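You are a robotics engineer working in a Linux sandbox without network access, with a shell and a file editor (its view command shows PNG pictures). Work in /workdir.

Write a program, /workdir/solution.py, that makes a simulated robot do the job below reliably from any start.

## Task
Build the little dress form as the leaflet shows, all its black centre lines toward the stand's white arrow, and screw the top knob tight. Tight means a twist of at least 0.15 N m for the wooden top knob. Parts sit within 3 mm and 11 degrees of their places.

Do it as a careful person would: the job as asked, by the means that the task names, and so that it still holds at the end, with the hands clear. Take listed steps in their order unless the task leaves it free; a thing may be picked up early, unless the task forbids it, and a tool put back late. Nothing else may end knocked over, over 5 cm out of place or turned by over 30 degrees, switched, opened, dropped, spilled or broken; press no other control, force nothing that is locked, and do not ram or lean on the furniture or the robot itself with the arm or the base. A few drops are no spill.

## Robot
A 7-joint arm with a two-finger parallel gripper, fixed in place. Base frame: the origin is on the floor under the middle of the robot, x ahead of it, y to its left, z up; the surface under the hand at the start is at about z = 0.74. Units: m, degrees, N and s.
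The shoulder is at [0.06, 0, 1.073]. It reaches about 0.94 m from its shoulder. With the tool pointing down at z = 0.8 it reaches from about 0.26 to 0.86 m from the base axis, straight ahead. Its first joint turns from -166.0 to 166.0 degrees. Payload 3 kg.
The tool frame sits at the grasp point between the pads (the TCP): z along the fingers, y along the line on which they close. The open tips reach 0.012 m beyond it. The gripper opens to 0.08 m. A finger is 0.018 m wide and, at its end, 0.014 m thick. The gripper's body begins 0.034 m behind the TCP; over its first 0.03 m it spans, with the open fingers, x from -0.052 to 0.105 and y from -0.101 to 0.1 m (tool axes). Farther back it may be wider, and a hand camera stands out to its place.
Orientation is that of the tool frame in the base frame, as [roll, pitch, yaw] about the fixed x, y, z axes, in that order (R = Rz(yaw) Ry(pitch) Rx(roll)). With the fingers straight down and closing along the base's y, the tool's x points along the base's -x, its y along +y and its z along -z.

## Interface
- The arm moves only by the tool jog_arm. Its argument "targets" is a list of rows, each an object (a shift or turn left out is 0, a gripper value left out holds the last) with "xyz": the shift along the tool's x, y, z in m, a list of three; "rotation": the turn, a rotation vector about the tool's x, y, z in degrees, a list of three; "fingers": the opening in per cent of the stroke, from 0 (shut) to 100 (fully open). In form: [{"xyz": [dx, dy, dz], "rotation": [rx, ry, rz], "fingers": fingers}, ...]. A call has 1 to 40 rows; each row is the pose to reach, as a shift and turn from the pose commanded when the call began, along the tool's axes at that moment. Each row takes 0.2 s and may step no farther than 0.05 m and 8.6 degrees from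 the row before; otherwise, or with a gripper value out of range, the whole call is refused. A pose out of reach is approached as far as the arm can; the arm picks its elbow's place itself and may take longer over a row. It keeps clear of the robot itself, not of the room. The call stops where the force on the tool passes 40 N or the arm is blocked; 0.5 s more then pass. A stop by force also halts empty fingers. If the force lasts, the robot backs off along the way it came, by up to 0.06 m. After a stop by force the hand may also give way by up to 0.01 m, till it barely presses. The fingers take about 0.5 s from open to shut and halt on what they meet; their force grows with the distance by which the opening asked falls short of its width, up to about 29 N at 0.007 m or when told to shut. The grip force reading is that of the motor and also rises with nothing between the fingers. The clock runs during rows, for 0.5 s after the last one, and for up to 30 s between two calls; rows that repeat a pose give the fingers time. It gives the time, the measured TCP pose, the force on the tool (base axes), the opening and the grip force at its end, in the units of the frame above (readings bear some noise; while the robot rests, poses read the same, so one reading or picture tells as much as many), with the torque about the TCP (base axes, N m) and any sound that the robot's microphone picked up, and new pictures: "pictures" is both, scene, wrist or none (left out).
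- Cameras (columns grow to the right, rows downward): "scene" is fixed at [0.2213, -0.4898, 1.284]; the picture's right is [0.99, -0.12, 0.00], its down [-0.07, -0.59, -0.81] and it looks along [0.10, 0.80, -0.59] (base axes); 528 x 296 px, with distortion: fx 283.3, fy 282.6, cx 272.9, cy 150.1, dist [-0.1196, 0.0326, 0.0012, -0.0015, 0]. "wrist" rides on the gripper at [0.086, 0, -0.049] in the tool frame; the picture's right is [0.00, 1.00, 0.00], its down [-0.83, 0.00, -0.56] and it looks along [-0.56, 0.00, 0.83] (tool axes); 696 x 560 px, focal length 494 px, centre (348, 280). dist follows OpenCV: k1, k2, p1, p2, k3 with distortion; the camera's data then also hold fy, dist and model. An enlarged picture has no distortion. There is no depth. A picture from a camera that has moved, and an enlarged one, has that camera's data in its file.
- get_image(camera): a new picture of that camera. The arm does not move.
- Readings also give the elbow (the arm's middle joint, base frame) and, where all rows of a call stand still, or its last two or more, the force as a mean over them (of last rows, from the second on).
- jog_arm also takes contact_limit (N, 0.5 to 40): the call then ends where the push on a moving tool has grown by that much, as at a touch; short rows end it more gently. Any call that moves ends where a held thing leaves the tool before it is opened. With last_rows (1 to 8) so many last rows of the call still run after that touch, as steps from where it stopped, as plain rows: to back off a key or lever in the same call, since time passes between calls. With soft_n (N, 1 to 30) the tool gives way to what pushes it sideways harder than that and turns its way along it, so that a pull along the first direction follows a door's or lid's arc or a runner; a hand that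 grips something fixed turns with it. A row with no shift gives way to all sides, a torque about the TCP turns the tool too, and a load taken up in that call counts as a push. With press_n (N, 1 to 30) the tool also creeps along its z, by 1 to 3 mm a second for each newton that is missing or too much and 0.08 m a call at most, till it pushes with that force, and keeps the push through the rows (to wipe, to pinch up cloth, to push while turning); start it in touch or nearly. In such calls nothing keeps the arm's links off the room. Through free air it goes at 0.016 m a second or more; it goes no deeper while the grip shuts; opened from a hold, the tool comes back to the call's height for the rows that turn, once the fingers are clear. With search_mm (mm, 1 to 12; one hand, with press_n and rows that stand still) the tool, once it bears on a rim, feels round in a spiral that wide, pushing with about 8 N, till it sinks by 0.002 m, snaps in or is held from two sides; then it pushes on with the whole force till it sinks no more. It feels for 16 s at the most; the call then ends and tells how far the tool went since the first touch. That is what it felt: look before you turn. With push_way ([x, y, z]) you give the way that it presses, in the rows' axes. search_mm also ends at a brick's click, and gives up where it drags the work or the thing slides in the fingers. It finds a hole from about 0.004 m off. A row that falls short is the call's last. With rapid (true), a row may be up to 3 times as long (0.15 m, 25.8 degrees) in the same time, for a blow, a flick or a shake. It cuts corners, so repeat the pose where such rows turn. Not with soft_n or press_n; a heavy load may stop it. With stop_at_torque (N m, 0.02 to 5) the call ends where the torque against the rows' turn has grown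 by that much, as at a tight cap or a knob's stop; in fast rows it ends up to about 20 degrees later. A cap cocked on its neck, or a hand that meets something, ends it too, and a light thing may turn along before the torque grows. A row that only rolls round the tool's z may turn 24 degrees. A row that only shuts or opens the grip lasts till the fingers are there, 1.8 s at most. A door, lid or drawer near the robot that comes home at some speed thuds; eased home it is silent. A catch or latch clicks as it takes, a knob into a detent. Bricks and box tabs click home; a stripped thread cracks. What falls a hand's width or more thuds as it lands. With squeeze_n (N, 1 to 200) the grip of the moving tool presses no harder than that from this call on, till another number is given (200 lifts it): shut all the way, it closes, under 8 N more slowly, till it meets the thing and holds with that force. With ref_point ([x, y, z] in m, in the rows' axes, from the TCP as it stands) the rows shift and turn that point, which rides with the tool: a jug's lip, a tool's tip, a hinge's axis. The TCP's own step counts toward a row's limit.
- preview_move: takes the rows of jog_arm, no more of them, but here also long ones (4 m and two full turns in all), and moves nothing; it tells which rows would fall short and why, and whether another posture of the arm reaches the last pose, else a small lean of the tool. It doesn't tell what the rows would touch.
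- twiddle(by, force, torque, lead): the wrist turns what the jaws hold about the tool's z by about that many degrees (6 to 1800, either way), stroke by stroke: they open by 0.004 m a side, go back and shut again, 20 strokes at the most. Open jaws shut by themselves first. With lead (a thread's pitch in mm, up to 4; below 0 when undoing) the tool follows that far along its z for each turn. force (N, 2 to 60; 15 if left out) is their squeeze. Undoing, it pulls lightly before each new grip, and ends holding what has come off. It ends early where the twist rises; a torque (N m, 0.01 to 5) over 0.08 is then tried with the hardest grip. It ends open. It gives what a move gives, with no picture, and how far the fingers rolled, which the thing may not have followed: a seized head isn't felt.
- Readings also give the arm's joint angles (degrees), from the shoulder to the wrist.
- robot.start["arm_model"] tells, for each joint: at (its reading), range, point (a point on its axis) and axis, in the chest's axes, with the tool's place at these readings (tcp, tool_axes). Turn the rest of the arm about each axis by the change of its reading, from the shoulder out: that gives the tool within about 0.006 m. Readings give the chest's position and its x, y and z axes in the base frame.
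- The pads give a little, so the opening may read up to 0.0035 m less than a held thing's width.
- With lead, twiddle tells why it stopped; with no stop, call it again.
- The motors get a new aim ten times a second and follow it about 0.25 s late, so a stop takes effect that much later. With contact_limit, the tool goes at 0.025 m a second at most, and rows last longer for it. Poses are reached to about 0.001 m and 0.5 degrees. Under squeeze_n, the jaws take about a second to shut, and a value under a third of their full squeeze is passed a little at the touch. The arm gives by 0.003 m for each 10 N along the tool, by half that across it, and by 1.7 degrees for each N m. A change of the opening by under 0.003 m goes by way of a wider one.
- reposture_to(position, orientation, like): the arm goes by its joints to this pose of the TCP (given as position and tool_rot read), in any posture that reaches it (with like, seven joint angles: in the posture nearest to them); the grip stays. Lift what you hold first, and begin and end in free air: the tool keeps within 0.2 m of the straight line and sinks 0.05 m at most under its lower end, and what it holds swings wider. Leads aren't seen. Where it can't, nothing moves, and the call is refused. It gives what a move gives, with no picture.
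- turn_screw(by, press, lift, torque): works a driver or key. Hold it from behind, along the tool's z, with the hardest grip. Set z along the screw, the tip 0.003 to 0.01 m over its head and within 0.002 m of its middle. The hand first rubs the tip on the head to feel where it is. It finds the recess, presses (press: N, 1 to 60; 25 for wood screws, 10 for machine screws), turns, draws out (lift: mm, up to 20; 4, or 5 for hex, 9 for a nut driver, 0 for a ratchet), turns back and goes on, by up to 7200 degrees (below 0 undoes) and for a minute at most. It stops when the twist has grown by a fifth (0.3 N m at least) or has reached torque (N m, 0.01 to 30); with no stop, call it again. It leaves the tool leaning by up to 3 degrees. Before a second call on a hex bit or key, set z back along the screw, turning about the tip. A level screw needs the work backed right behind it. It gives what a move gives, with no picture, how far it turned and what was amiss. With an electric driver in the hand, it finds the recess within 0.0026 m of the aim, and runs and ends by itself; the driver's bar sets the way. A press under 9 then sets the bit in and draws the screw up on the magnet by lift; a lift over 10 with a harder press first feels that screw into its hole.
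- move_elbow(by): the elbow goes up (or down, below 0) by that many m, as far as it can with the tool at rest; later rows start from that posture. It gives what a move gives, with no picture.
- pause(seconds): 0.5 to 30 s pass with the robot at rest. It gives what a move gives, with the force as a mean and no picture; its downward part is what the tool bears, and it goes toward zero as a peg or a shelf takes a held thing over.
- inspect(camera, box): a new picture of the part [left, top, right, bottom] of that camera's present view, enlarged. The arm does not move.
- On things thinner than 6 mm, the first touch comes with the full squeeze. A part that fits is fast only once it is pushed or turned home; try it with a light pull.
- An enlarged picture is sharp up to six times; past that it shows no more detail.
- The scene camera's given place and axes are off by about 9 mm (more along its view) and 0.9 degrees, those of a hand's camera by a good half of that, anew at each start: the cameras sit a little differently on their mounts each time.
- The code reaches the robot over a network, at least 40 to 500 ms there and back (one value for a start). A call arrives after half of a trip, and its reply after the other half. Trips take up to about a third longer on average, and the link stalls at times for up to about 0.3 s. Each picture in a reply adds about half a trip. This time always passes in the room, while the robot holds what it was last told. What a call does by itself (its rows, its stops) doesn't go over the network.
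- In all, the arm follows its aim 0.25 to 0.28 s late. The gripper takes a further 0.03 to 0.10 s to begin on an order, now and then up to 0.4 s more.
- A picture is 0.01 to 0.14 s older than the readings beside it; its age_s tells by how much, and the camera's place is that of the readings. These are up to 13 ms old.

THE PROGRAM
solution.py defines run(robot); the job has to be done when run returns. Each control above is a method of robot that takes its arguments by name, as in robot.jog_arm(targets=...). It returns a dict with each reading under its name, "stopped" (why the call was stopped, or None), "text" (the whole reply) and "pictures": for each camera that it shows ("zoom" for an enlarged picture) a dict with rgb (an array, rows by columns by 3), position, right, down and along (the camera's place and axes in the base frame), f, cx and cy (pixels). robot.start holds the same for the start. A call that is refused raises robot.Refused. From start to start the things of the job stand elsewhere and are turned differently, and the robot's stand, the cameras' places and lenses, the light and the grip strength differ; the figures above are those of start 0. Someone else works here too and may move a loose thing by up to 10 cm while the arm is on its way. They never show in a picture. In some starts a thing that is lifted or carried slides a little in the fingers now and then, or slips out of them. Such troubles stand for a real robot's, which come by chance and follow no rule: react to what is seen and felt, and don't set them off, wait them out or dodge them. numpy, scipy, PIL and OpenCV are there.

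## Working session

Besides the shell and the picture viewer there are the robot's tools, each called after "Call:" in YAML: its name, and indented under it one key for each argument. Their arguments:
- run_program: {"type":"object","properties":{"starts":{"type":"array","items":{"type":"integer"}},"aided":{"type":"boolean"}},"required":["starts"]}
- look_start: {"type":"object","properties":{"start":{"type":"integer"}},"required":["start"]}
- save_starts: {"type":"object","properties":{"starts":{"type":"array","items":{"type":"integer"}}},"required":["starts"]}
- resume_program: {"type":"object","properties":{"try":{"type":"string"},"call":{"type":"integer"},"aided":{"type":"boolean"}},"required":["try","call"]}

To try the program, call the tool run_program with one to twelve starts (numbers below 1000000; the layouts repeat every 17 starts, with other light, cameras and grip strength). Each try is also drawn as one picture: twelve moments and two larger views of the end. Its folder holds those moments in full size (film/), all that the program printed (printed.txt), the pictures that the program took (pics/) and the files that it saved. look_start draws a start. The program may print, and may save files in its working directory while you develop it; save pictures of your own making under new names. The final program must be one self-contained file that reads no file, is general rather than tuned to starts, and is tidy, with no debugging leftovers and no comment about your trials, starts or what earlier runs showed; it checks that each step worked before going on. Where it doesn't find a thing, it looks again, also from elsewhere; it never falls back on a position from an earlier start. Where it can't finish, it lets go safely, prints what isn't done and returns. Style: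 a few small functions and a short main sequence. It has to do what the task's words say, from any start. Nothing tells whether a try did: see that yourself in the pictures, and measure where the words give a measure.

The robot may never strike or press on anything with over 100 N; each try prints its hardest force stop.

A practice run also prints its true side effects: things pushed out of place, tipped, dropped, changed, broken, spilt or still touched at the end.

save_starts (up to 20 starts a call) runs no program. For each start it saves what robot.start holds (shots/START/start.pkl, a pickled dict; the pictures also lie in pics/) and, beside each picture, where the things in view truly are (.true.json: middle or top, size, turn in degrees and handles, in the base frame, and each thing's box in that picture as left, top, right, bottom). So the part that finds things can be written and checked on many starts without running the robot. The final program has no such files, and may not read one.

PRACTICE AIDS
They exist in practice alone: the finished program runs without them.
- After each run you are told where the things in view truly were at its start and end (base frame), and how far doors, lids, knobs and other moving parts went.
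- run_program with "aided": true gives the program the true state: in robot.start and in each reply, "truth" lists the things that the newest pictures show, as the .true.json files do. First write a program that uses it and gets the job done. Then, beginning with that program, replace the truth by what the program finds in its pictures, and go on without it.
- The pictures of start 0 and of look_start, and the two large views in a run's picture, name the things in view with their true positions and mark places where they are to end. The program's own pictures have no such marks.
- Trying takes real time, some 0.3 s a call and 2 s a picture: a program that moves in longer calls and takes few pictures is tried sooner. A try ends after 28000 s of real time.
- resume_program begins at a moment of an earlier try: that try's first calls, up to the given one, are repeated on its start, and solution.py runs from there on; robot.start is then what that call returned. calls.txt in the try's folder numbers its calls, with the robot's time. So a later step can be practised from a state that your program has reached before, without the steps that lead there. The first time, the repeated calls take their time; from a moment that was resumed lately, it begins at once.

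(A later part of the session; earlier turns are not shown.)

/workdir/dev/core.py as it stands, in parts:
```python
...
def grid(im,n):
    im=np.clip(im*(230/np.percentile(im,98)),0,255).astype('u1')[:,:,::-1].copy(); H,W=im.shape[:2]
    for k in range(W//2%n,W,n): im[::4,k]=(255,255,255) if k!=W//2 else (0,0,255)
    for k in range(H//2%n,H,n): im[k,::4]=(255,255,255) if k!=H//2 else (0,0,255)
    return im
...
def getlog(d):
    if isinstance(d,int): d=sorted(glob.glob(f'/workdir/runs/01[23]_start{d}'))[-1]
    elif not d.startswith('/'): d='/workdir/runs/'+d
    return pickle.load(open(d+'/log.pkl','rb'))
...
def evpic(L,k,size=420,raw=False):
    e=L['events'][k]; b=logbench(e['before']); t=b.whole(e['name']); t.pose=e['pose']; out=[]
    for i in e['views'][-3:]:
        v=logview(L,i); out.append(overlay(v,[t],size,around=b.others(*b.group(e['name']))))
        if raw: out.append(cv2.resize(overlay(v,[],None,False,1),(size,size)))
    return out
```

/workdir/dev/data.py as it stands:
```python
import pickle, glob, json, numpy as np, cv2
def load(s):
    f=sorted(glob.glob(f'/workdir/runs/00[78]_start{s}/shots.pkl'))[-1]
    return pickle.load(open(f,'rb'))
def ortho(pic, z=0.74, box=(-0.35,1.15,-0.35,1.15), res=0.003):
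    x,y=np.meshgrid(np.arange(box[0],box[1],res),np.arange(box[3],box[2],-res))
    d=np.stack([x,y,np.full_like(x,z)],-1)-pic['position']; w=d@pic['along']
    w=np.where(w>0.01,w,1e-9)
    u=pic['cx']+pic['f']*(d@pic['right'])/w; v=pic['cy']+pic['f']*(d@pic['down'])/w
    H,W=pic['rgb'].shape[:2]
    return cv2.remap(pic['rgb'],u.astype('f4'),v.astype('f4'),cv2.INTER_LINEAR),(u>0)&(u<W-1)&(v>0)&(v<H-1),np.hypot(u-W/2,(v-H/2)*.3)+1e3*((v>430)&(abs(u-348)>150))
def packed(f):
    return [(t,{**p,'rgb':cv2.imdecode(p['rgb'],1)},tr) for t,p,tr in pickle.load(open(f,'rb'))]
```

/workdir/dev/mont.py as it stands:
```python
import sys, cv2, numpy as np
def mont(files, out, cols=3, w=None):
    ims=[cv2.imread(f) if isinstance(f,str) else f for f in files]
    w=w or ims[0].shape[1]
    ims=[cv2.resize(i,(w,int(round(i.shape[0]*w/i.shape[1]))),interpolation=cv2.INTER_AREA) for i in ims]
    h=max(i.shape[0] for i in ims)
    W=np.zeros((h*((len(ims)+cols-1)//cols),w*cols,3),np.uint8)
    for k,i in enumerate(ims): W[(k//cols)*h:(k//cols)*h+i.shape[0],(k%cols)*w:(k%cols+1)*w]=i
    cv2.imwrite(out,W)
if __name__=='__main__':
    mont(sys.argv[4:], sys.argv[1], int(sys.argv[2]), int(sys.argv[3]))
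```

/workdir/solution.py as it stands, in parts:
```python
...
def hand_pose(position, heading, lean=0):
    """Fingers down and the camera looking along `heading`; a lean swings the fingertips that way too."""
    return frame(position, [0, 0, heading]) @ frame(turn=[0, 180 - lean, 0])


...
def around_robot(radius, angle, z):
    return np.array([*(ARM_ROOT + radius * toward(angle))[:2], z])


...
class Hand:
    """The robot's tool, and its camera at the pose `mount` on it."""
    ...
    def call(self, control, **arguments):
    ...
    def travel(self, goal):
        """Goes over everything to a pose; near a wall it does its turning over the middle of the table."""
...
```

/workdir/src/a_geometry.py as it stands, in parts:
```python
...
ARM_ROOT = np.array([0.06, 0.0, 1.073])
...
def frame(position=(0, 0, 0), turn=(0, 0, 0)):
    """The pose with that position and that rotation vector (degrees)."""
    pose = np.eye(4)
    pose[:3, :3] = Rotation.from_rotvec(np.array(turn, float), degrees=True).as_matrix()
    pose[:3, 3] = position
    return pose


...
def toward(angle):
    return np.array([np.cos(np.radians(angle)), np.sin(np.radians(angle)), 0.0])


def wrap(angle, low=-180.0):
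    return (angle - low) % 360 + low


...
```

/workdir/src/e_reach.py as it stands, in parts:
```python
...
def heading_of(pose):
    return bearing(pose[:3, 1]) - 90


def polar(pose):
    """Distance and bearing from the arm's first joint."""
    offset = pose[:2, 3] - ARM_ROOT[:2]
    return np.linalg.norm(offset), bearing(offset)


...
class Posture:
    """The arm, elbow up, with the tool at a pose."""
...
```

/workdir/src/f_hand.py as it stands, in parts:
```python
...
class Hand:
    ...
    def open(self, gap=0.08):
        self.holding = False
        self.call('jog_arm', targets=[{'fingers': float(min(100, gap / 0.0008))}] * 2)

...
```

Call:
run_program:
  starts: [51,55]
  aided: true

```text
start 51: the program ran to its end; ended at 667 s after 305 calls; force stops 0; side effects: none; picture: runs/018_start51/film.png
truly, at the start (base frame, m): form stand middle [0.352, 0.226, 0.864], turned 20.0 degrees; brass seat ring middle [0.578, 0.187, 0.751], turned 129.0 degrees; hip section middle [0.341, 0.42, 0.758], turned -126.0 degrees; waist section middle [0.496, 0.074, 0.756], turned 51.0 degrees; rib section middle [0.197, 0.374, 0.754], turned -42.0 degrees; chest section middle [0.674, -0.053, 0.756], turned -64.0 degrees; shoulder section middle [0.495, 0.336, 0.755], turned 92.0 degrees; neck section middle [0.437, 0.451, 0.75], turned -36.0 degrees; steel neck ring middle [0.623, 0.133, 0.751], turned 129.0 degrees; padded arm middle [0.732, 0.202, 0.835], turned -48.0 degrees; padded arm middle [0.691, 0.248, 0.835], turned 132.0 degrees; wooden top knob middle [0.205, 0.529, 0.755], turned 86.0 degrees; ring rest middle [0.599, 0.162, 0.744], turned -51.0 degrees; arm rest middle [0.711, 0.225, 0.82], turned -48.0 degrees
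truly, at the end (base frame, m): form stand middle [0.352, 0.226, 0.864], turned 20.0 degrees; hip section middle [0.352, 0.226, 0.814], turned 20.0 degrees; waist section middle [0.352, 0.226, 0.848], turned 21.0 degrees; rib section middle [0.352, 0.226, 0.878], turned 20.0 degrees; chest section middle [0.352, 0.226, 0.908], turned 20.0 degrees; shoulder section middle [0.352, 0.226, 0.939], turned 20.0 degrees; neck section middle [0.352, 0.227, 0.964], turned 20.0 degrees; steel neck ring middle [0.351, 0.226, 0.977], turned 110.0 degrees; padded arm middle [0.732, 0.202, 0.835], turned -48.0 degrees; padded arm middle [0.691, 0.248, 0.835], turned 132.0 degrees; wooden top knob middle [0.205, 0.529, 0.755], turned 86.0 degrees

start 55: the program ran to its end; ended at 1056 s after 430 calls; force stops 0; side effects: none; picture: runs/018_start55/film.png
truly, at the start (base frame, m): form stand middle [0.154, 0.466, 0.864], turned 35.0 degrees; brass seat ring middle [0.354, 0.445, 0.751], turned 158.0 degrees; hip section middle [-0.033, 0.511, 0.758], turned -135.0 degrees; waist section middle [0.554, 0.315, 0.756], turned 180.0 degrees; rib section middle [-0.161, 0.527, 0.754], turned -118.0 degrees; chest section middle [0.6, 0.422, 0.756], turned 66.0 degrees; shoulder section middle [0.299, 0.669, 0.755], turned 48.0 degrees; neck section middle [0.01, 0.402, 0.75], turned 45.0 degrees; steel neck ring middle [0.419, 0.418, 0.751], turned 158.0 degrees; padded arm middle [0.498, 0.57, 0.835], turned -6.0 degrees; padded arm middle [0.436, 0.576, 0.835], turned 174.0 degrees; wooden top knob middle [0.449, 0.328, 0.755], turned 49.0 degrees; dress form leaflet middle [-0.023, 0.719, 0.873], turned 1.0 degrees
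truly, at the end (base frame, m): form stand middle [0.154, 0.466, 0.864], turned 35.0 degrees; hip section middle [0.154, 0.465, 0.814], turned 35.0 degrees; waist section middle [0.154, 0.466, 0.848], turned 35.0 degrees; rib section middle [0.154, 0.466, 0.878], turned 35.0 degrees; chest section middle [0.154, 0.466, 0.908], turned 36.0 degrees; shoulder section middle [0.154, 0.466, 0.939], turned 35.0 degrees; neck section middle [0.153, 0.466, 0.964], turned 35.0 degrees; steel neck ring middle [0.154, 0.465, 0.977], turned 139.0 degrees; padded arm middle [0.498, 0.57, 0.835], turned -6.0 degrees; padded arm middle [0.436, 0.576, 0.835], turned 174.0 degrees; wooden top knob middle [0.449, 0.328, 0.755], turned 49.0 degrees; dress form leaflet middle [-0.023, 0.719, 0.873], turned 1.0 degrees; ring rest middle [0.383, 0.432, 0.744], turned -23.0 degrees; arm rest middle [0.467, 0.573, 0.82], turned -6.0 degrees
```

```bash
cd /workdir; cat > dev/show.sh <<'E'
#!/bin/bash
# show.sh run pattern : compact log
grep -v "^  e.*v\[[0-9]*, .* ok \|^ *$\|missing True" /workdir/runs/$1/printed.txt | sed -e 's/ confirm//; s/ tilt 0.0//; s/ ttilt 0$//; s/jog_arm //; s/ M=\[[^]]*\]//; s/ stop=$//; s/stopped in row//; s/  */ /g' | cut -c1-${W:-190}
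E
chmod +x dev/show.sh; dev/show.sh 018_start51 | grep -v "v\[[0-9]*\] ok 0.[0-9]* ([0-9.,-]*,74[08].0)" | sed -n 1,75p; dev/show.sh 018_start55 | grep "^[a-z]"
```

```text
 mount [ 3.89 -3.71 9.1 ] [-0.06 0.24 0.49] 9 views [0.7]
 mount [ 3.93 -3.39 7.15] [-0.1 0.22 0.51] 9 views [0.79, 0.71, 0.77, 0.67, 0.76, 0.83, 0.74, 0.78, 0.72, 0.74]
 e2 survey 44s table (665.8,-231.5,740.0) yaw 45.1 [0.585 1.384]
 #30 t=97 {'contact_limit': 4} p=[576.9, 186.0, 754.4] F=[-0.4, 0.8, -1.2] gap=0.061 j7=52.2
 #31 t=99 {} p=[576.8, 186.1, 755.4] F=[0.7, 0.3, -0.3] gap=0.043 j7=52.3
 e5 #35 brass ring v[11] ok 0.37 (352.7,226.1,1008.9) yaw -69.5 tilt 0.5 step [-0. -0. 0.6] [ 0. -0. -0.] | err [-0.3 0.1] dz 0.9 dyaw -90.5
 #38 t=110 {'contact_limit': 3} p=[351.6, 226.1, 977.2] F=[0.6, 0.0, -1.0] gap=0.043 j7=89.3 stop= 2: contact
 #39 t=118 {'press_n': 4, 'search_mm': 4} p=[352.5, 225.5, 954.8] F=[-1.7, 3.4, 0.6] gap=0.043 j7=89.1 stop= 3: it sank and bears again, or is held from two sides
 e8 #44 brass ring v[12] ok 0.67 (352.6,225.5,783.4) yaw -69.4 step [ 0. 0. -6.6] [0. 0. 0.] | err [ 0.6 -1.5] dz -6.6 dyaw -91.4
 #58 t=150 {'contact_limit': 4} p=[339.4, 419.7, 770.1] F=[-0.1, 0.5, -0.2] gap=0.0722 j7=-199.0
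 #59 t=152 {} p=[339.6, 419.6, 770.0] F=[-0.3, -0.5, 0.5] gap=0.0538 j7=-199.1
 #60 t=154 {} p=[340.8, 420.0, 907.1] F=[-0.2, 0.9, 0.4] gap=0.0 j7=-182.6 stop= 8: the held thing left the tool
hip: it slipped out of the fingers
 mount [ 4.18 -3.4 6.96] [-0.08 0.18 0.51] 9 views [0.78, 0.71, 0.78, 0.6, 0.76, 0.84, 0.74, 0.77, 0.72, 0.77]
 e23 survey 8s table (664.6,-232.5,740.0) yaw 45.1 [0.586 1.582]
 #91 t=232 {'contact_limit': 4} p=[342.3, 418.5, 770.1] F=[-0.4, 0.9, 0.5] gap=0.0721 j7=-8.2
 #92 t=233 {} p=[342.4, 418.4, 770.1] F=[-0.9, 0.2, 0.2] gap=0.0537 j7=-7.6
 e26 #96 hip v[29] ok 0.53 (351.4,226.3,1001.1) yaw -69.2 tilt 0.4 step [ 0. 0. -5.9] [-0. 0. -0.] | err [-0.6 -0.7] dz -0.9 dyaw 0.8 ttilt 1
 #98 t=246 {'contact_limit': 3} p=[352.7, 226.1, 1005.2] F=[-0.8, -0.7, 0.2] gap=0.0527 j7=-139.9 stop= 2: contact
 #99 t=255 {'press_n': 4, 'search_mm': 4} p=[352.3, 226.3, 954.4] F=[-2.2, -1.2, 5.5] gap=0.0527 j7=-140.4
 e29 #104 hip v[30] ok 0.76 (352.1,226.1,793.3) yaw -70.0 step [ 0. 0. -2.7] [ 0. 0. -0.8] | err [-0.9 0.1] dz -2.7 dyaw 0.0
 #114 t=278 {'contact_limit': 4} p=[494.9, 74.4, 766.3] F=[-0.3, -0.3, 0.8] gap=0.0656 j7=-65.2
 #115 t=279 {} p=[494.8, 74.4, 766.3] F=[0.2, -0.7, -0.9] gap=0.0491 j7=-65.2
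 e32 #119 waist v[33] ok 0.59 (351.9,226.4,1006.6) yaw -69.2 tilt 0.4 step [-0. 0. 0.4] [-0. -0. 0.] | err [-0.1 0.4] dz 0.6 dyaw -0.2
 #121 t=290 {'contact_limit': 3} p=[352.1, 226.2, 962.4] F=[0.5, 0.0, -0.5] gap=0.049 j7=22.1
 e35 #126 waist v[34] ok 0.61 (352.8,226.3,829.7) yaw -69.3 step [ 0. 0. -2.3] [0. 0. 1.3] | err [0.8 0.3] dz -2.3 dyaw -0.3
 #136 t=312 {'contact_limit': 4} p=[196.1, 373.3, 761.8] F=[-0.3, 0.2, 0.3] gap=0.071 j7=-77.9
 #137 t=314 {} p=[196.2, 373.0, 761.7] F=[0.0, -0.2, -0.4] gap=0.054 j7=-78.0
 e38 #141 rib v[37] ok 0.45 (353.6,226.4,1008.3) yaw -70.6 tilt 0.1 step [0. 0. 0.5] [0. 0. 0.] | err [0.6 0.4] dz 0.3 dyaw 0.4
 #144 t=325 {'contact_limit': 3} p=[351.7, 226.4, 981.6] F=[0.3, -0.4, -0.5] gap=0.054 j7=-139.2 stop= 2: contact
 #145 t=336 {'press_n': 4, 'search_mm': 4} p=[351.9, 225.6, 954.7] F=[4.0, 1.2, -0.5] gap=0.054 j7=-139.7 stop= 3: it sank and bears again, or is held from two sides
 e41 #150 rib v[38] ok 0.68 (352.2,226.2,864.1) yaw -69.8 step [0. 0. 0.1] [ 0. 0. -0.5] | err [0.2 0.2] dz 0.1 dyaw 0.2
 #161 t=362 {'contact_limit': 4} p=[673.3, -52.4, 765.6] F=[-0.6, 0.0, -0.5] gap=0.0741 j7=35.2
 #162 t=363 {} p=[672.9, -52.7, 765.3] F=[-0.4, -0.6, 0.9] gap=0.0568 j7=35.0
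 e44 #166 chest v[41] ok 0.55 (353.1,225.5,1008.5) yaw -69.3 tilt 0.5 step [0. 0. 0.3] [ 0. -0. -0.] | err [0.1 0.5] dz 0.5 dyaw -0.3 ttilt 1
 #168 t=374 {'contact_limit': 3} p=[352.2, 226.7, 991.8] F=[-0.6, -1.2, 0.2] gap=0.0568 j7=30.0 stop= 2: contact
 #169 t=382 {'press_n': 4, 'search_mm': 4} p=[352.1, 226.6, 954.5] F=[0.0, -0.2, 0.0] gap=0.0568 j7=29.1 stop= 3: it sank and bears again, or is held from two sides
 e46 #174 stand v[42] NO 0.31 (352.2,226.3,740.0) yaw -70.2 step [-0.1 0.1 0. ] [ 0. 0. -0.9] | err [0.2 0.3] dz 0.0 dyaw -0.2
 #188 t=416 {'contact_limit': 4} p=[496.6, 337.2, 756.9] F=[-0.4, 0.3, -0.3] gap=0.0687 j7=-70.6
 #189 t=417 {} p=[496.2, 337.2, 756.8] F=[-0.7, 0.1, 0.2] gap=0.0512 j7=-71.0
 e51 #193 shoulder v[48] ok 0.49 (350.8,225.0,1008.1) yaw -69.6 tilt 0.4 step [ 0. -0. 0.1] [-0. -0. -0.] | err [0.8 0. ] dz 0.1 dyaw 0.4 ttilt 1
 #197 t=430 {'contact_limit': 3} p=[353.3, 226.3, 962.8] F=[0.3, -0.4, -0.7] gap=0.0512 j7=31.4
 e54 #202 shoulder v[49] ok 0.64 (352.1,226.2,923.6) yaw -69.6 step [ 0. 0. -0.4] [0. 0. 0.4] | err [0.1 0.2] dz -0.4 dyaw 0.4
 #213 t=451 {'contact_limit': 4} p=[436.2, 449.7, 756.6] F=[0.4, -1.2, 0.6] gap=0.047 j7=-29.0
 #214 t=453 {} p=[436.2, 449.7, 756.7] F=[-0.2, 0.1, 0.2] gap=0.0322 j7=-29.1
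 e57 #218 neck v[52] ok 0.46 (351.1,227.7,1009.0) yaw -70.1 tilt 0.1 step [-0. -0. 0.9] [ 0. 0. -0.] | err [ 0.1 -0.3] dz 1.0 dyaw -0.1 ttilt 1
 #220 t=463 {'contact_limit': 3} p=[352.0, 225.1, 985.6] F=[0.4, 0.0, -0.7] gap=0.0322 j7=-45.3 stop= 2: contact
 #221 t=483 {'press_n': 4, 'search_mm': 4} p=[352.1, 225.2, 970.2] F=[2.1, -6.0, 2.2] gap=0.0322 j7=-45.9
 e60 #226 neck v[53] ok 0.71 (351.7,226.5,953.7) yaw -70.2 step [-0. -0. -0.3] [ 0. 0. -0.2] | err [-0.3 0.5] dz -0.3 dyaw -0.2
 #236 t=506 {'contact_limit': 4} p=[622.1, 133.9, 755.6] F=[0.2, 0.6, -0.2] gap=0.0463 j7=36.9
 #237 t=507 {} p=[622.0, 133.9, 755.5] F=[-0.6, 0.6, 0.3] gap=0.029 j7=36.9
 e63 #241 steel ring v[56] NO 0.16 (351.8,226.7,1002.0) yaw -69.9 tilt 0.5 step [-0. -0. -4.9] [0. 0. 0.] | err [-0.2 0.7] dz -5.0 dyaw -89.9
 #243 t=517 {'contact_limit': 3} p=[351.7, 226.8, 985.7] F=[0.6, -0.6, -1.2] gap=0.0294 j7=114.1 stop= 1: contact
 #244 t=523 {'press_n': 4, 'search_mm': 4} p=[351.4, 227.5, 982.4] F=[2.0, -1.5, -0.3] gap=0.0295 j7=114.0 stop= 3: it sank and bears again, or is held from two sides
 e66 #249 steel ring v[57] NO 0.47 (351.8,226.5,973.4) yaw -70.0 step [ 0. -0. -0.6] [ 0. 0. -0.] | err [0.8 0.5] dz -0.6 dyaw -90.0
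 e68 #255 steel ring v[58, 59, 60] NO 0.47 (351.7,226.4,972.7) yaw -70.1 step [-0. 0. -1.3] [ 0. 0. -0.] | err [0.7 0.4] dz -1.3 dyaw -90.1
steel ring: it does not sit in its place
 e73 #276 steel ring v[67, 68, 69] NO 0.17 (621.7,132.0,748.0) yaw -50.4 step [ 0.2 -1.3 0. ] [ 0. 0. -0.] | err [270.7 -94. ] dz -226.0 dyaw -70.4
 e74 #276 steel ring v[67, 68, 69] NO 0.46 (351.7,226.2,974.1) yaw -69.9 step [-0. 0. 0.1] [0. 0. 0.] | err [0.7 0.2] dz 0.1 dyaw -89.9
 e75 #276 steel ring v[67, 68, 69] NO 0.46 (351.7,226.2,973.9) yaw -39.9 step [-0. 0. -0.1] [ 0. 0. -0.] | err [0.7 0.2] dz -0.1 dyaw -59.9
 missing False
steel ring: the hand did not get through: None
 e81 #298 steel ring v[76, 77, 78] NO 0.16 (623.1,133.4,748.0) yaw -50.4 step [-0. 0.7 0. ] [0. 0. 0.] | err [272.1 -92.6] dz -226.0 dyaw -70.4
 e82 #298 steel ring v[76, 77, 78] NO 0.46 (351.7,226.2,974.4) yaw -69.9 step [0. 0. 0.4] [ 0. 0. -0.] | err [0.7 0.2] dz 0.4 dyaw -89.9
 e83 #298 steel ring v[76, 77, 78] NO 0.46 (351.7,226.2,974.4) yaw -39.9 step [-0. 0. 0.4] [0. 0. 0.] | err [0.7 0.2] dz 0.4 dyaw -59.9
 missing False
steel ring: the hand did not get through: None
steel ring: the hand did not get through: None
Not done: steel ring, knob, first arm, second arm.
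brass ring: the hand did not get through: None
chest: it does not sit in its place
chest: the hand did not get through: None
steel ring: the fingers closed to 43 mm, not 30
steel ring: it does not go onto the post
steel ring: it does not go onto the post
steel ring: it does not sit in its place
```

```bash
cd /workdir && dev/show.sh 018_start55 | grep -B7 "^chest: it\|^steel ring" | tail -42; cat > dev/t.py <<'E'
exec(open('dev/core.py').read())
np.set_printoptions(suppress=True,linewidth=200)
def P(r): return frame(r['position'],Rotation.from_euler('xyz',r['tool_rot'],degrees=True).as_rotvec(degrees=True))
for d in ('018_start51','018_start55'):
  L=getlog(d); prev=L['start']
  for n,(c,a,r) in enumerate(L['calls'],1):
    if c=='jog_arm' and not r['stopped'] and 'press_n' not in a:
        row=a['targets'][-1]; G=P(prev)@frame(row.get('xyz',[0,0,0]),row.get('rotation',[0,0,0])); m=np.linalg.norm(G[:3,3]-r['position'])
        if m>.007: print(n,len(a['targets']),f'miss {m*1e3:.0f}',np.round(polar(P(prev)),2),np.round(polar(G),2),G[2,3].round(2),round(heading_of(G)),prev['joint angles'],r['joint angles'],[l for l in r['text'].split('\n') if 'short' in l or 'reach' in l])
    prev=r
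L=getlog('018_start51'); ims=[]
for k in (5,46,63,66,68): ims+=evpic(L,k,400)
mont(ims,'m.png',4,400)
E
python3 dev/t.py
```

```text
 e42 #165 stand v[31] ok 0.75 (154.0,465.6,740.0) yaw -55.7 step [-0.3 -0.1 0. ] [0. 0. 0.1] | err [-0. -0.4] dz 0.0 dyaw -0.7
 #168 t=400 {'contact_limit': 3} p=[154.3, 465.5, 995.5] F=[0.8, 1.1, -0.2] gap=0.0571 j7=45.6 stop= 2: contact
 #169 t=411 {'press_n': 4, 'search_mm': 4} p=[154.5, 466.7, 954.7] F=[1.3, -2.8, 1.5] gap=0.0571 j7=44.4 stop= 3: it sank and bears again, or is held from two sides
 e43 #174 stand v[32] NO 0.33 (154.5,465.5,740.0) yaw -55.7 step [0.1 0.2 0. ] [0. 0. 0.] | err [ 0.5 -0.5] dz 0.0 dyaw -0.7
 e44 #180 stand v[33, 34, 35] NO 0.33 (154.3,465.3,740.0) yaw -55.6 step [ 0.1 -0.1 0. ] [0. 0. 0.2] | err [ 0.3 -0.7] dz 0.0 dyaw -0.6
chest: it does not sit in its place
--
 #262 t=654 {'press_n': 4, 'search_mm': 4} p=[154.5, 466.6, 971.2] F=[2.8, -4.4, 4.0] gap=0.0299 j7=49.0
 e71 #267 stand v[56] ok 0.68 (154.3,466.1,740.0) yaw -55.8 step [-0.4 0.7 0. ] [ 0. 0. -0.2] | err [0.3 1.1] dz 0.0 dyaw -0.8
 e72 #267 neck v[56] ok 0.58 (154.3,466.1,951.1) yaw -54.0 step [ 0. 0. -2.9] [0. 0. 1.8] | err [1.3 0.1] dz -2.9 dyaw 1.0
 e73 #270 steel ring v[57] ok 0.80 (419.2,418.3,748.0) yaw -22.1 step [0.2 0. 0. ] [ 0. 0. -0.] | err [0.2 0.3] dz 0.0 dyaw -90.1
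 e74 #272 steel ring v[58] ok 0.55 (418.7,418.4,748.0) yaw -22.1 step [-0.6 -0.1 0. ] [ 0. 0. -0.] | err [-0.3 0.4] dz 0.0 dyaw -90.1
 #277 t=680 {'contact_limit': 4} p=[418.6, 419.4, 753.7] F=[-0.4, 0.4, -0.6] gap=0.0459 j7=39.7
 #278 t=682 {} p=[418.4, 419.4, 753.8] F=[-1.1, 0.2, -0.6] gap=0.0428 j7=39.7
steel ring: the fingers closed to 43 mm, not 30
--
 #312 t=766 {'contact_limit': 4} p=[418.6, 419.1, 754.5] F=[-0.1, 0.1, 0.4] gap=0.0458 j7=-37.7
 #313 t=768 {} p=[418.4, 419.1, 754.5] F=[0.3, -0.1, -0.5] gap=0.0287 j7=-37.7
 e83 #317 steel ring v[69] NO 0.34 (153.0,465.6,1010.4) yaw -55.1 tilt 0.1 step [-0. 0. 1.] [-0. -0. 0.] | err [-0. -0.4] dz 0.4 dyaw -101.1
 e84 #317 stand v[69] ok 0.59 (153.6,465.9,740.0) yaw -55.8 step [-0.1 0.4 0. ] [ 0. 0. -0.1] | err [-0.4 0.9] dz 0.0 dyaw -0.8
 #320 t=781 {'contact_limit': 3} p=[154.0, 465.9, 986.2] F=[-0.1, -0.2, 1.6] gap=0.0283 j7=45.5 stop= 1: contact
 #321 t=785 {'press_n': 4, 'search_mm': 4} p=[154.0, 464.6, 986.1] F=[0.5, -0.2, 2.2] gap=0.0283 j7=45.4 stop= 3: it sank and bears again, or is held from two sides
 #326 t=796 {'contact_limit': 3} p=[418.3, 415.7, 754.5] F=[-0.5, -0.8, -0.4] gap=0.0281 j7=-36.3
steel ring: it does not go onto the post
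--
 #357 t=875 {'contact_limit': 4} p=[419.4, 413.8, 754.5] F=[0.6, -0.8, -0.1] gap=0.046 j7=-132.4
 #358 t=877 {} p=[419.0, 414.1, 754.6] F=[-0.1, 1.0, 0.7] gap=0.0283 j7=-132.4
 e93 #362 steel ring v[80] ok 0.45 (153.7,465.4,1010.1) yaw -55.9 tilt 0.1 step [-0. -0. 0.8] [-0. 0. 0.] | err [ 0.7 -0.6] dz 1.1 dyaw -104.9
 e94 #362 stand v[80] ok 0.61 (153.8,465.4,740.0) yaw -55.7 step [ 0.1 -0. 0. ] [ 0. 0. -0.1] | err [-0.2 0.4] dz 0.0 dyaw -0.7
 #369 t=894 {'contact_limit': 3} p=[154.6, 465.1, 994.3] F=[0.4, -2.5, -0.3] gap=0.0283 j7=-43.7 stop= 1: contact
 #370 t=913 {'press_n': 4, 'search_mm': 4} p=[153.5, 465.1, 986.3] F=[3.1, -4.6, 3.3] gap=0.0283 j7=-42.1
 #375 t=924 {'contact_limit': 3} p=[418.1, 414.3, 755.0] F=[-0.1, -0.6, -0.7] gap=0.0283 j7=-128.8
steel ring: it does not go onto the post
--
 e103 #412 steel ring v[91] NO 0.33 (154.4,466.9,1005.5) yaw -56.1 tilt 0.5 step [-0. -0. -0.1] [-0. 0. -0.] | err [ 0.4 -0.1] dz 0.5 dyaw -105.1 ttilt 1
 e104 #412 stand v[91] ok 0.59 (153.4,465.4,740.0) yaw -55.6 step [ 0. -0.3 0. ] [0. 0. 0.1] | err [-0.6 -0.6] dz 0.0 dyaw -0.6
 #417 t=1022 {'contact_limit': 3} p=[152.6, 465.6, 986.5] F=[-0.2, -1.5, 1.7] gap=0.0286 j7=-137.9 stop= 1: contact
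 #418 t=1027 {'press_n': 4, 'search_mm': 4} p=[153.5, 464.2, 985.9] F=[-1.1, 4.1, -1.4] gap=0.0286 j7=-138.4 stop= 3: it sank and bears again, or is held from two sides
 e105 #423 stand v[92] ok 0.59 (153.4,465.5,740.0) yaw -55.6 step [-0.1 -0.3 0. ] [0. 0. 0.1] | err [-0.6 -0.5] dz 0.0 dyaw -0.6
 e106 #423 steel ring v[92] NO 0.41 (153.4,465.5,973.8) yaw -55.6 step [-0. 0. -0.2] [0. 0. 0.] | err [-0.6 0.5] dz -0.2 dyaw -104.6
 e108 #430 steel ring v[93, 94, 95] NO 0.45 (153.5,465.6,972.3) yaw -55.6 step [ 0. 0. -1.7] [ 0. 0. -0.] | err [-0.5 0.6] dz -1.7 dyaw -104.6
steel ring: it does not sit in its place
277 17 miss 29 [ 0.35 40.5 ] [  0.45 125.  ] 1.2 -235 [91.5, -52.9, -42.0, 151.6, -38.7, 74.2, -103.9] [163.3, -14.5, -36.6, 110.6, -8.0, 95.7, 1.6] ["out of reach, approached as far as the arm can: row 17 (row 17: the arm would meet the robot's body; short by 0.03 m and 2.0 degrees)"]
299 17 miss 549 [ 0.35 40.41] [  0.45 125.  ] 1.2 -235 [133.8, 98.0, -125.9, 146.8, 64.3, 110.5, -193.9] [134.7, 98.4, -126.2, 146.2, 64.2, 111.2, -191.6] ["out of reach, approached as far as the arm can: row 1 (row 1: the arm would meet the robot's body; short by 0.022 m and 2.0 degrees)"]
305 10 miss 38 [ 0.45 49.97] [ 0.45 90.  ] 1.2 90 [113.0, 80.9, -127.8, 100.9, 55.3, 133.8, -56.8] [129.4, 98.5, -145.2, 98.2, 68.3, 153.4, -69.2] ["out of reach, approached as far as the arm can: row 9 (row 9: the arm would meet the robot's body; short by 0.006 m and 1.0 degrees)"]
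19 14 miss 42 [ 0.46 80.71] [  0.45 125.  ] 1.2 -235 [90.9, -18.2, -8.6, 137.8, -7.3, 56.6, -132.2] [160.2, -14.0, -34.5, 111.8, -9.9, 94.0, -8.1] ["out of reach, approached as far as the arm can: row 13 (row 13: the arm would meet the robot's body; short by 0.017 m and 4.0 degrees)"]
200 14 miss 40 [ 0.46 80.51] [  0.45 125.  ] 1.2 -235 [104.5, -19.4, -21.5, 137.5, -12.7, 57.7, -128.2] [161.8, -14.1, -35.5, 111.7, -10.0, 93.7, -7.1] ["out of reach, approached as far as the arm can: row 13 (row 13: the arm would meet the robot's body; short by 0.017 m and 4.0 degrees)"]
```

View /workdir/m.png

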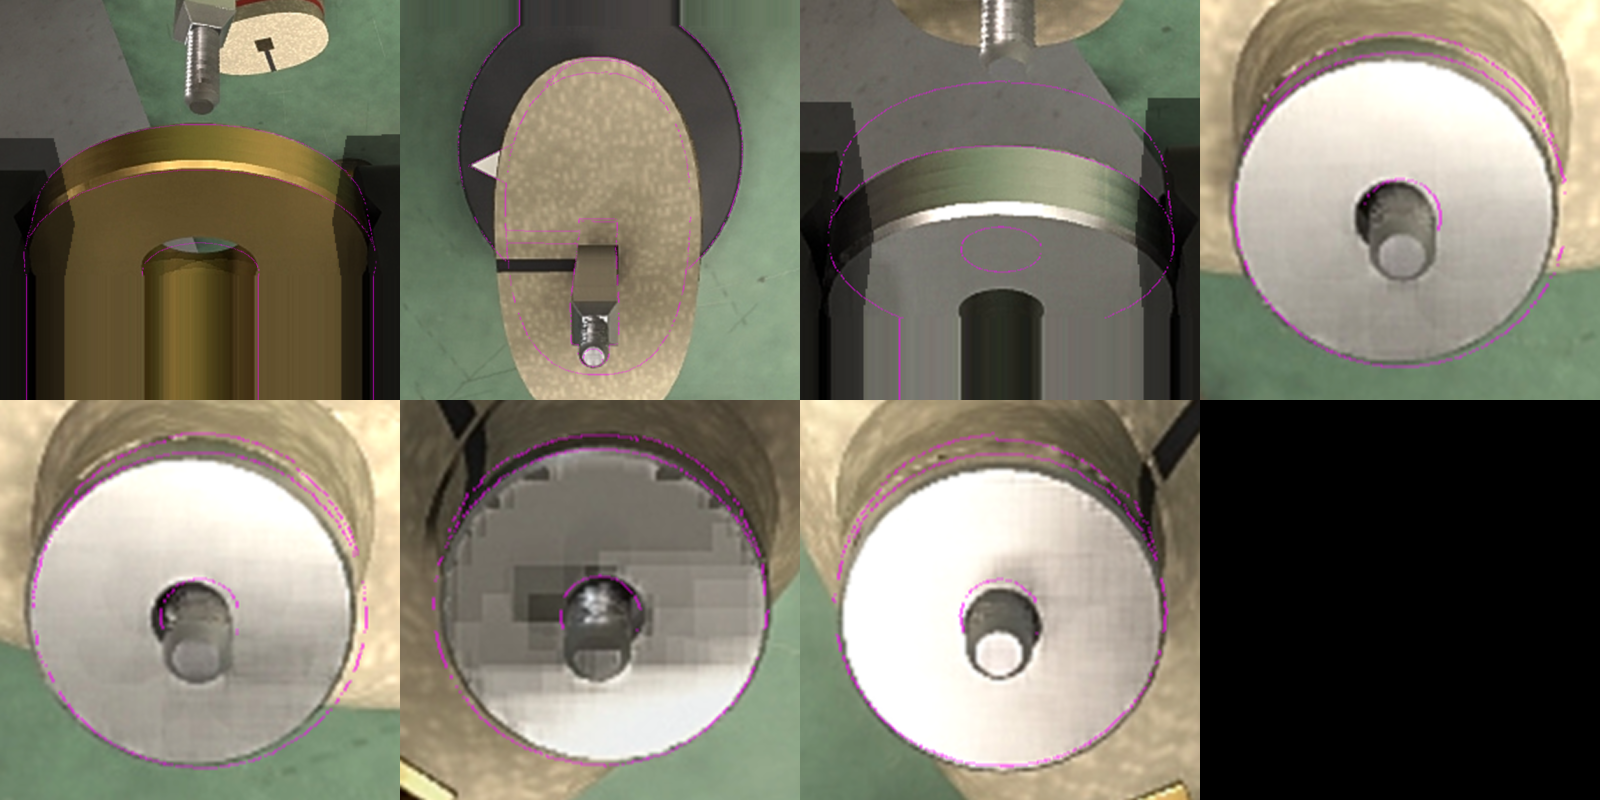

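```bash
cd /workdir && cat > dev/t.py <<'E'
exec(open('dev/core.py').read())
import matplotlib; matplotlib.use('Agg'); import matplotlib.pyplot as plt
def P(r): return frame(r['position'],Rotation.from_euler('xyz',r['tool_rot'],degrees=True).as_rotvec(degrees=True))
fig,ax=plt.subplots(3,1,figsize=(15,10))
for a,d in zip(ax,('016_start51','018_start51','018_start55')):
  L=getlog(d); R=[r for c,_,r in L['calls']]; J=np.array([r['joint angles'] for r in R]); az=np.array([polar(P(r))[1] for r in R]); rr=np.array([polar(P(r))[0] for r in R])
  off=np.array([(np.array(r['elbow'])-ARM_ROOT)@toward(z+90) for r,z in zip(R,az)])*1e3; pj=np.array([Posture(P(r)).last_joint for r in R])
  a.plot(J[:,0]-az,label='j1-az'); a.plot(J[:,1],label='j2'); a.plot(J[:,2],label='j3'); a.plot(off,label='elbow off mm'); a.plot(wrap(J[:,6]-pj),label='j7-model'); a.plot(az,'k:',label='az'); a.plot(rr*100,'c:',label='r'); a.grid(); a.set_ylim(-130,130)
ax[0].legend(ncol=7); plt.tight_layout(); plt.savefig('m.png',dpi=90)
E
python3 dev/t.py || echo nompl
```

```text
nomplTraceback (most recent call last):
  File "/workdir/dev/t.py", line 2, in <module>
    import matplotlib; matplotlib.use('Agg'); import matplotlib.pyplot as plt
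    ^^^^^^^^^^^^^^^^^
ModuleNotFoundError: No module named 'matplotlib'
```

View /workdir/m.png

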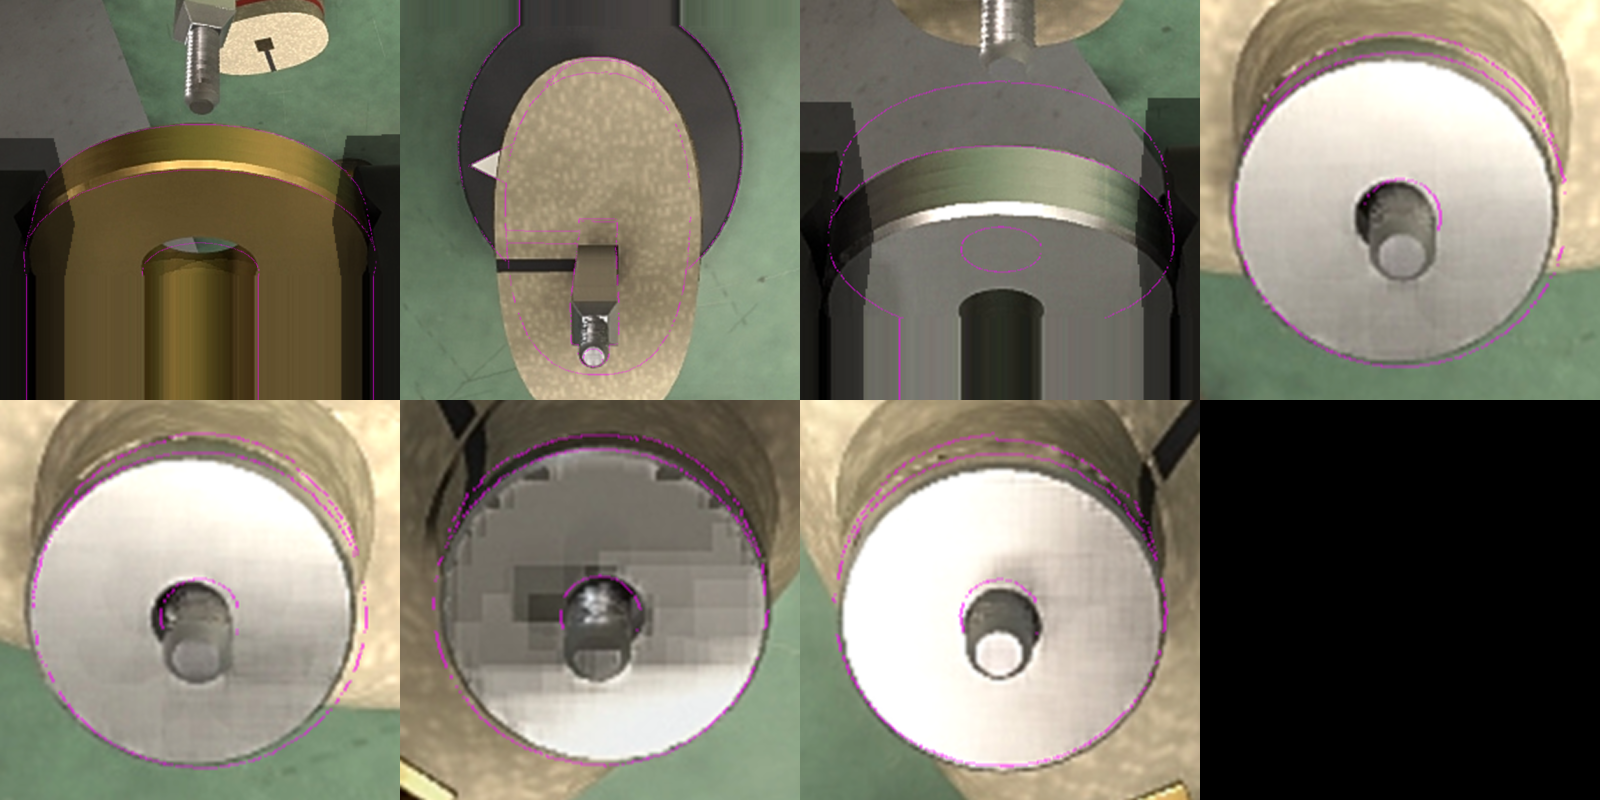

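```bash
cd /workdir && cat >> dev/core.py <<'E'
def P(r): return frame(r['position'],Rotation.from_euler('xyz',r['tool_rot'],degrees=True).as_rotvec(degrees=True))
def plot(series,lo,hi,step,W=1400,H=300):
    im=np.full((H,W,3),255,'u1'); cols=[(255,0,0),(0,150,0),(0,0,255),(0,160,230),(200,0,200),(0,0,0),(200,200,0)]
    for y in np.arange(lo,hi+1e-9,step): k=int((hi-y)/(hi-lo)*(H-1)); im[k]=200; cv2.putText(im,f'{y:g}',(0,k),0,.4,(0,0,0))
    for i,(n,s) in enumerate(series.items()):
        cv2.polylines(im,[np.c_[np.linspace(30,W,len(s)),(hi-np.array(s))/(hi-lo)*(H-1)].astype('i4')],False,cols[i]); cv2.putText(im,n,(60+i*120,14),0,.5,cols[i])
    return im
def postures(d):
    L=getlog(d); R=[r for c,_,r in L['calls']]; J=np.array([r['joint angles'] for r in R]); az=np.array([polar(P(r))[1] for r in R]); rr=np.array([polar(P(r))[0] for r in R])
    off=np.array([(np.array(r['elbow'])-ARM_ROOT)@toward(z+90) for r,z in zip(R,az)])*1e3; pj=np.array([Posture(P(r)).last_joint for r in R])
    return plot({'j1-az':J[:,0]-az,'j2':J[:,1],'j3':J[:,2],'elbow mm':off,'j7-model':wrap(J[:,6]-pj),'az':az},-150,150,50)
E
cat > dev/t.py <<'E'
exec(open('dev/core.py').read())
mont([postures(d) for d in ('016_start51','018_start51','018_start55')],'m.png',1)
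E
python3 dev/t.py
```

```text
(no output)
```

View /workdir/m.png

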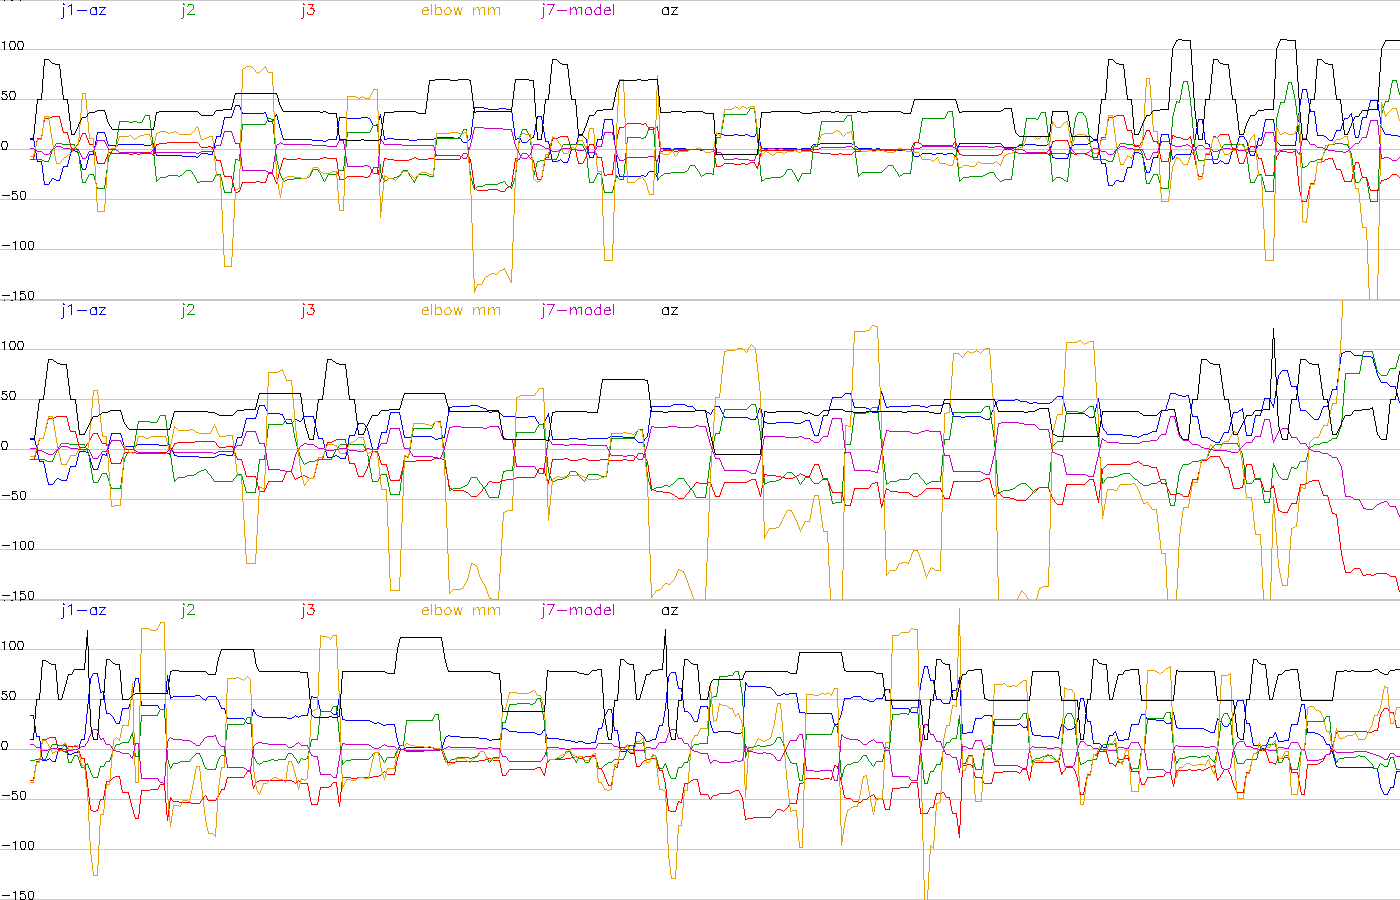

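```bash
cd /workdir && cat > dev/z_elbow.py <<'E'

def run(robot):
    hand = Hand(robot)
    def say(tag):
        r = hand.reading; az = polar(hand.pose)[1]
        print(tag, f"t={r['t']:.1f} az={az:.0f} off={(np.array(r['elbow'])-ARM_ROOT)@toward(az+90)*1e3:.0f}", r['joint angles'], r['position'], r['stopped'])
    hand.travel(hand_pose(around_robot(.45, 50, 1.15), 50))
    for r, az, h, mode in ((.45, 40, 220, 0), (.36, 60, -30, 0), (.47, 80, 250, 0), (.7, 20, -60, 0), (.42, 100, 270, 0), (.5, 10, -80, 0), (.45, 40, 220, 1), (.36, 60, -30, 1), (.47, 80, 250, 1), (.45, 120, 120, 1)):
        try:
            hand.travel(hand_pose(around_robot(r, az, 1.09), h)); say('go ')
            if mode:
                j = list(hand.reading['joint angles']); j[0], j[2], j[4] = az, 0, 0
                hand.call('reposture_to', position=hand.reading['position'], orientation=hand.reading['tool_rot'], like=j)
            else: hand.call('move_elbow', by=0.2)
            say('  ' + 'ER'[mode]); print('      ', [l for l in hand.reading['text'].split('\n') if ':' not in l[:24] or l.startswith('stop')])
        except Setback as e: print(e)
E
cat $(ls src/*.py | grep -v z_run) dev/z_elbow.py > solution.py
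```

```text
(no output)
```

Call:
run_program:
  starts: [55]
  aided: true

```text
start 55: the program ran to its end; ended at 111 s after 34 calls; force stops 0; side effects: none; picture: runs/019_start55/film.png
truly, at the start (base frame, m): form stand middle [0.154, 0.466, 0.864], turned 35.0 degrees; brass seat ring middle [0.354, 0.445, 0.751], turned 158.0 degrees; hip section middle [-0.033, 0.511, 0.758], turned -135.0 degrees; waist section middle [0.554, 0.315, 0.756], turned 180.0 degrees; rib section middle [-0.161, 0.527, 0.754], turned -118.0 degrees; chest section middle [0.6, 0.422, 0.756], turned 66.0 degrees; shoulder section middle [0.299, 0.669, 0.755], turned 48.0 degrees; neck section middle [0.01, 0.402, 0.75], turned 45.0 degrees; steel neck ring middle [0.419, 0.418, 0.751], turned 158.0 degrees; padded arm middle [0.498, 0.57, 0.835], turned -6.0 degrees; padded arm middle [0.436, 0.576, 0.835], turned 174.0 degrees; wooden top knob middle [0.449, 0.328, 0.755], turned 49.0 degrees; dress form leaflet middle [-0.023, 0.719, 0.873], turned 1.0 degrees
truly, at the end (base frame, m): form stand middle [0.154, 0.466, 0.864], turned 35.0 degrees; brass seat ring middle [0.354, 0.445, 0.751], turned 158.0 degrees; hip section middle [-0.033, 0.511, 0.758], turned -135.0 degrees; waist section middle [0.554, 0.315, 0.756], turned 180.0 degrees; rib section middle [-0.161, 0.527, 0.754], turned -118.0 degrees; chest section middle [0.6, 0.422, 0.756], turned 66.0 degrees; shoulder section middle [0.299, 0.669, 0.755], turned 48.0 degrees; neck section middle [0.01, 0.402, 0.75], turned 45.0 degrees; steel neck ring middle [0.419, 0.418, 0.751], turned 158.0 degrees; padded arm middle [0.498, 0.57, 0.835], turned -6.0 degrees; padded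 arm middle [0.436, 0.576, 0.835], turned 174.0 degrees; wooden top knob middle [0.449, 0.328, 0.755], turned 49.0 degrees; thick washer middle [-0.26, 0.388, 0.755], turned 0.0 degrees; thick washer middle [-0.26, 0.332, 0.755], turned 0.0 degrees; washer rest middle [-0.26, 0.36, 0.748], turned 0.0 degrees; yellow fly weight middle [-0.255, 0.49, 0.753], turned 180.0 degrees
go  t=9.2 az=40 off=-89 [86.0, -24.0, -41.9, 134.2, -17.6, 65.3, -165.6] [0.4051, 0.2898, 1.0898] None
  E t=10.6 az=40 off=-67 [76.8, -21.3, -33.8, 134.4, -13.2, 64.1, -168.9] [0.4052, 0.2898, 1.0896] None
       ['out of reach, approached as far as the arm can: row 1']
go  t=19.2 az=60 off=79 [37.6, -37.2, 19.8, 148.7, 12.9, 67.2, 78.8] [0.2397, 0.3107, 1.0909] None
  E t=20.6 az=60 off=39 [47.8, -35.6, 10.7, 149.0, 6.9, 66.1, 83.8] [0.2404, 0.3107, 1.0908] None
       ['out of reach, approached as far as the arm can: row 1']
go  t=30.0 az=80 off=-29 [102.5, -15.3, -21.1, 131.4, -5.9, 63.1, -165.3] [0.1409, 0.4624, 1.0908] None
  E t=31.3 az=80 off=-29 [102.4, -15.4, -21.1, 131.4, -5.9, 63.1, -165.1] [0.141, 0.4623, 1.0907] None
       ['out of reach, approached as far as the arm can: row 1']
go  t=42.4 az=20 off=89 [57.3, 38.1, -53.8, 76.3, 30.3, 80.1, 64.4] [0.7169, 0.2398, 1.091] None
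  E t=44.4 az=20 off=25 [32.9, 28.2, -17.0, 77.5, 8.1, 75.3, 75.4] [0.717, 0.2396, 1.0907] None
       ['out of reach, approached as far as the arm can: row 1']
go  t=55.9 az=100 off=49 [77.9, -24.6, 20.3, 139.9, 9.1, 63.3, -177.6] [-0.0129, 0.4151, 1.0887] None
  E t=57.1 az=100 off=52 [77.8, -24.5, 20.3, 139.8, 9.2, 63.4, -177.5] [-0.0127, 0.4152, 1.0887] None
       ['out of reach, approached as far as the arm can: row 1']
go  t=69.2 az=10 off=9 [-1.5, -9.1, 11.1, 125.5, 2.0, 63.6, 88.9] [0.5523, 0.0876, 1.0929] None
  E t=70.4 az=10 off=9 [-1.5, -9.2, 11.1, 125.6, 2.0, 63.6, 88.8] [0.5523, 0.0878, 1.0931] None
       ['out of reach, approached as far as the arm can: row 1']
go  t=81.4 az=40 off=0 [39.8, -17.6, 0.1, 134.8, 0.0, 62.9, -180.1] [0.4055, 0.2886, 1.0901] None
  R t=82.5 az=40 off=0 [39.8, -17.6, 0.1, 134.8, 0.0, 62.9, -180.1] [0.4056, 0.2885, 1.0903] None
       []
go  t=91.1 az=60 off=191 [8.8, -49.2, 43.0, 147.2, 32.4, 75.5, 61.1] [0.2393, 0.3107, 1.0902] None
  R t=93.2 az=60 off=51 [44.9, -36.1, 13.3, 149.2, 8.9, 66.3, 82.2] [0.2394, 0.3102, 1.09] None
       []
go  t=102.6 az=80 off=-25 [96.6, -14.6, -15.6, 131.3, -4.4, 62.6, -166.4] [0.1415, 0.4643, 1.0907] None
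  R t=104.2 az=80 off=-3 [82.1, -14.1, -2.0, 131.2, -0.5, 62.5, -169.5] [0.1419, 0.4646, 1.0911] None
       []
go  t=110.7 az=120 off=-65 [155.9, -21.4, -32.8, 134.5, -13.0, 64.2, 10.8] [-0.1658, 0.3891, 1.0913] None
a move was refused: it found no way there; nothing moved
```

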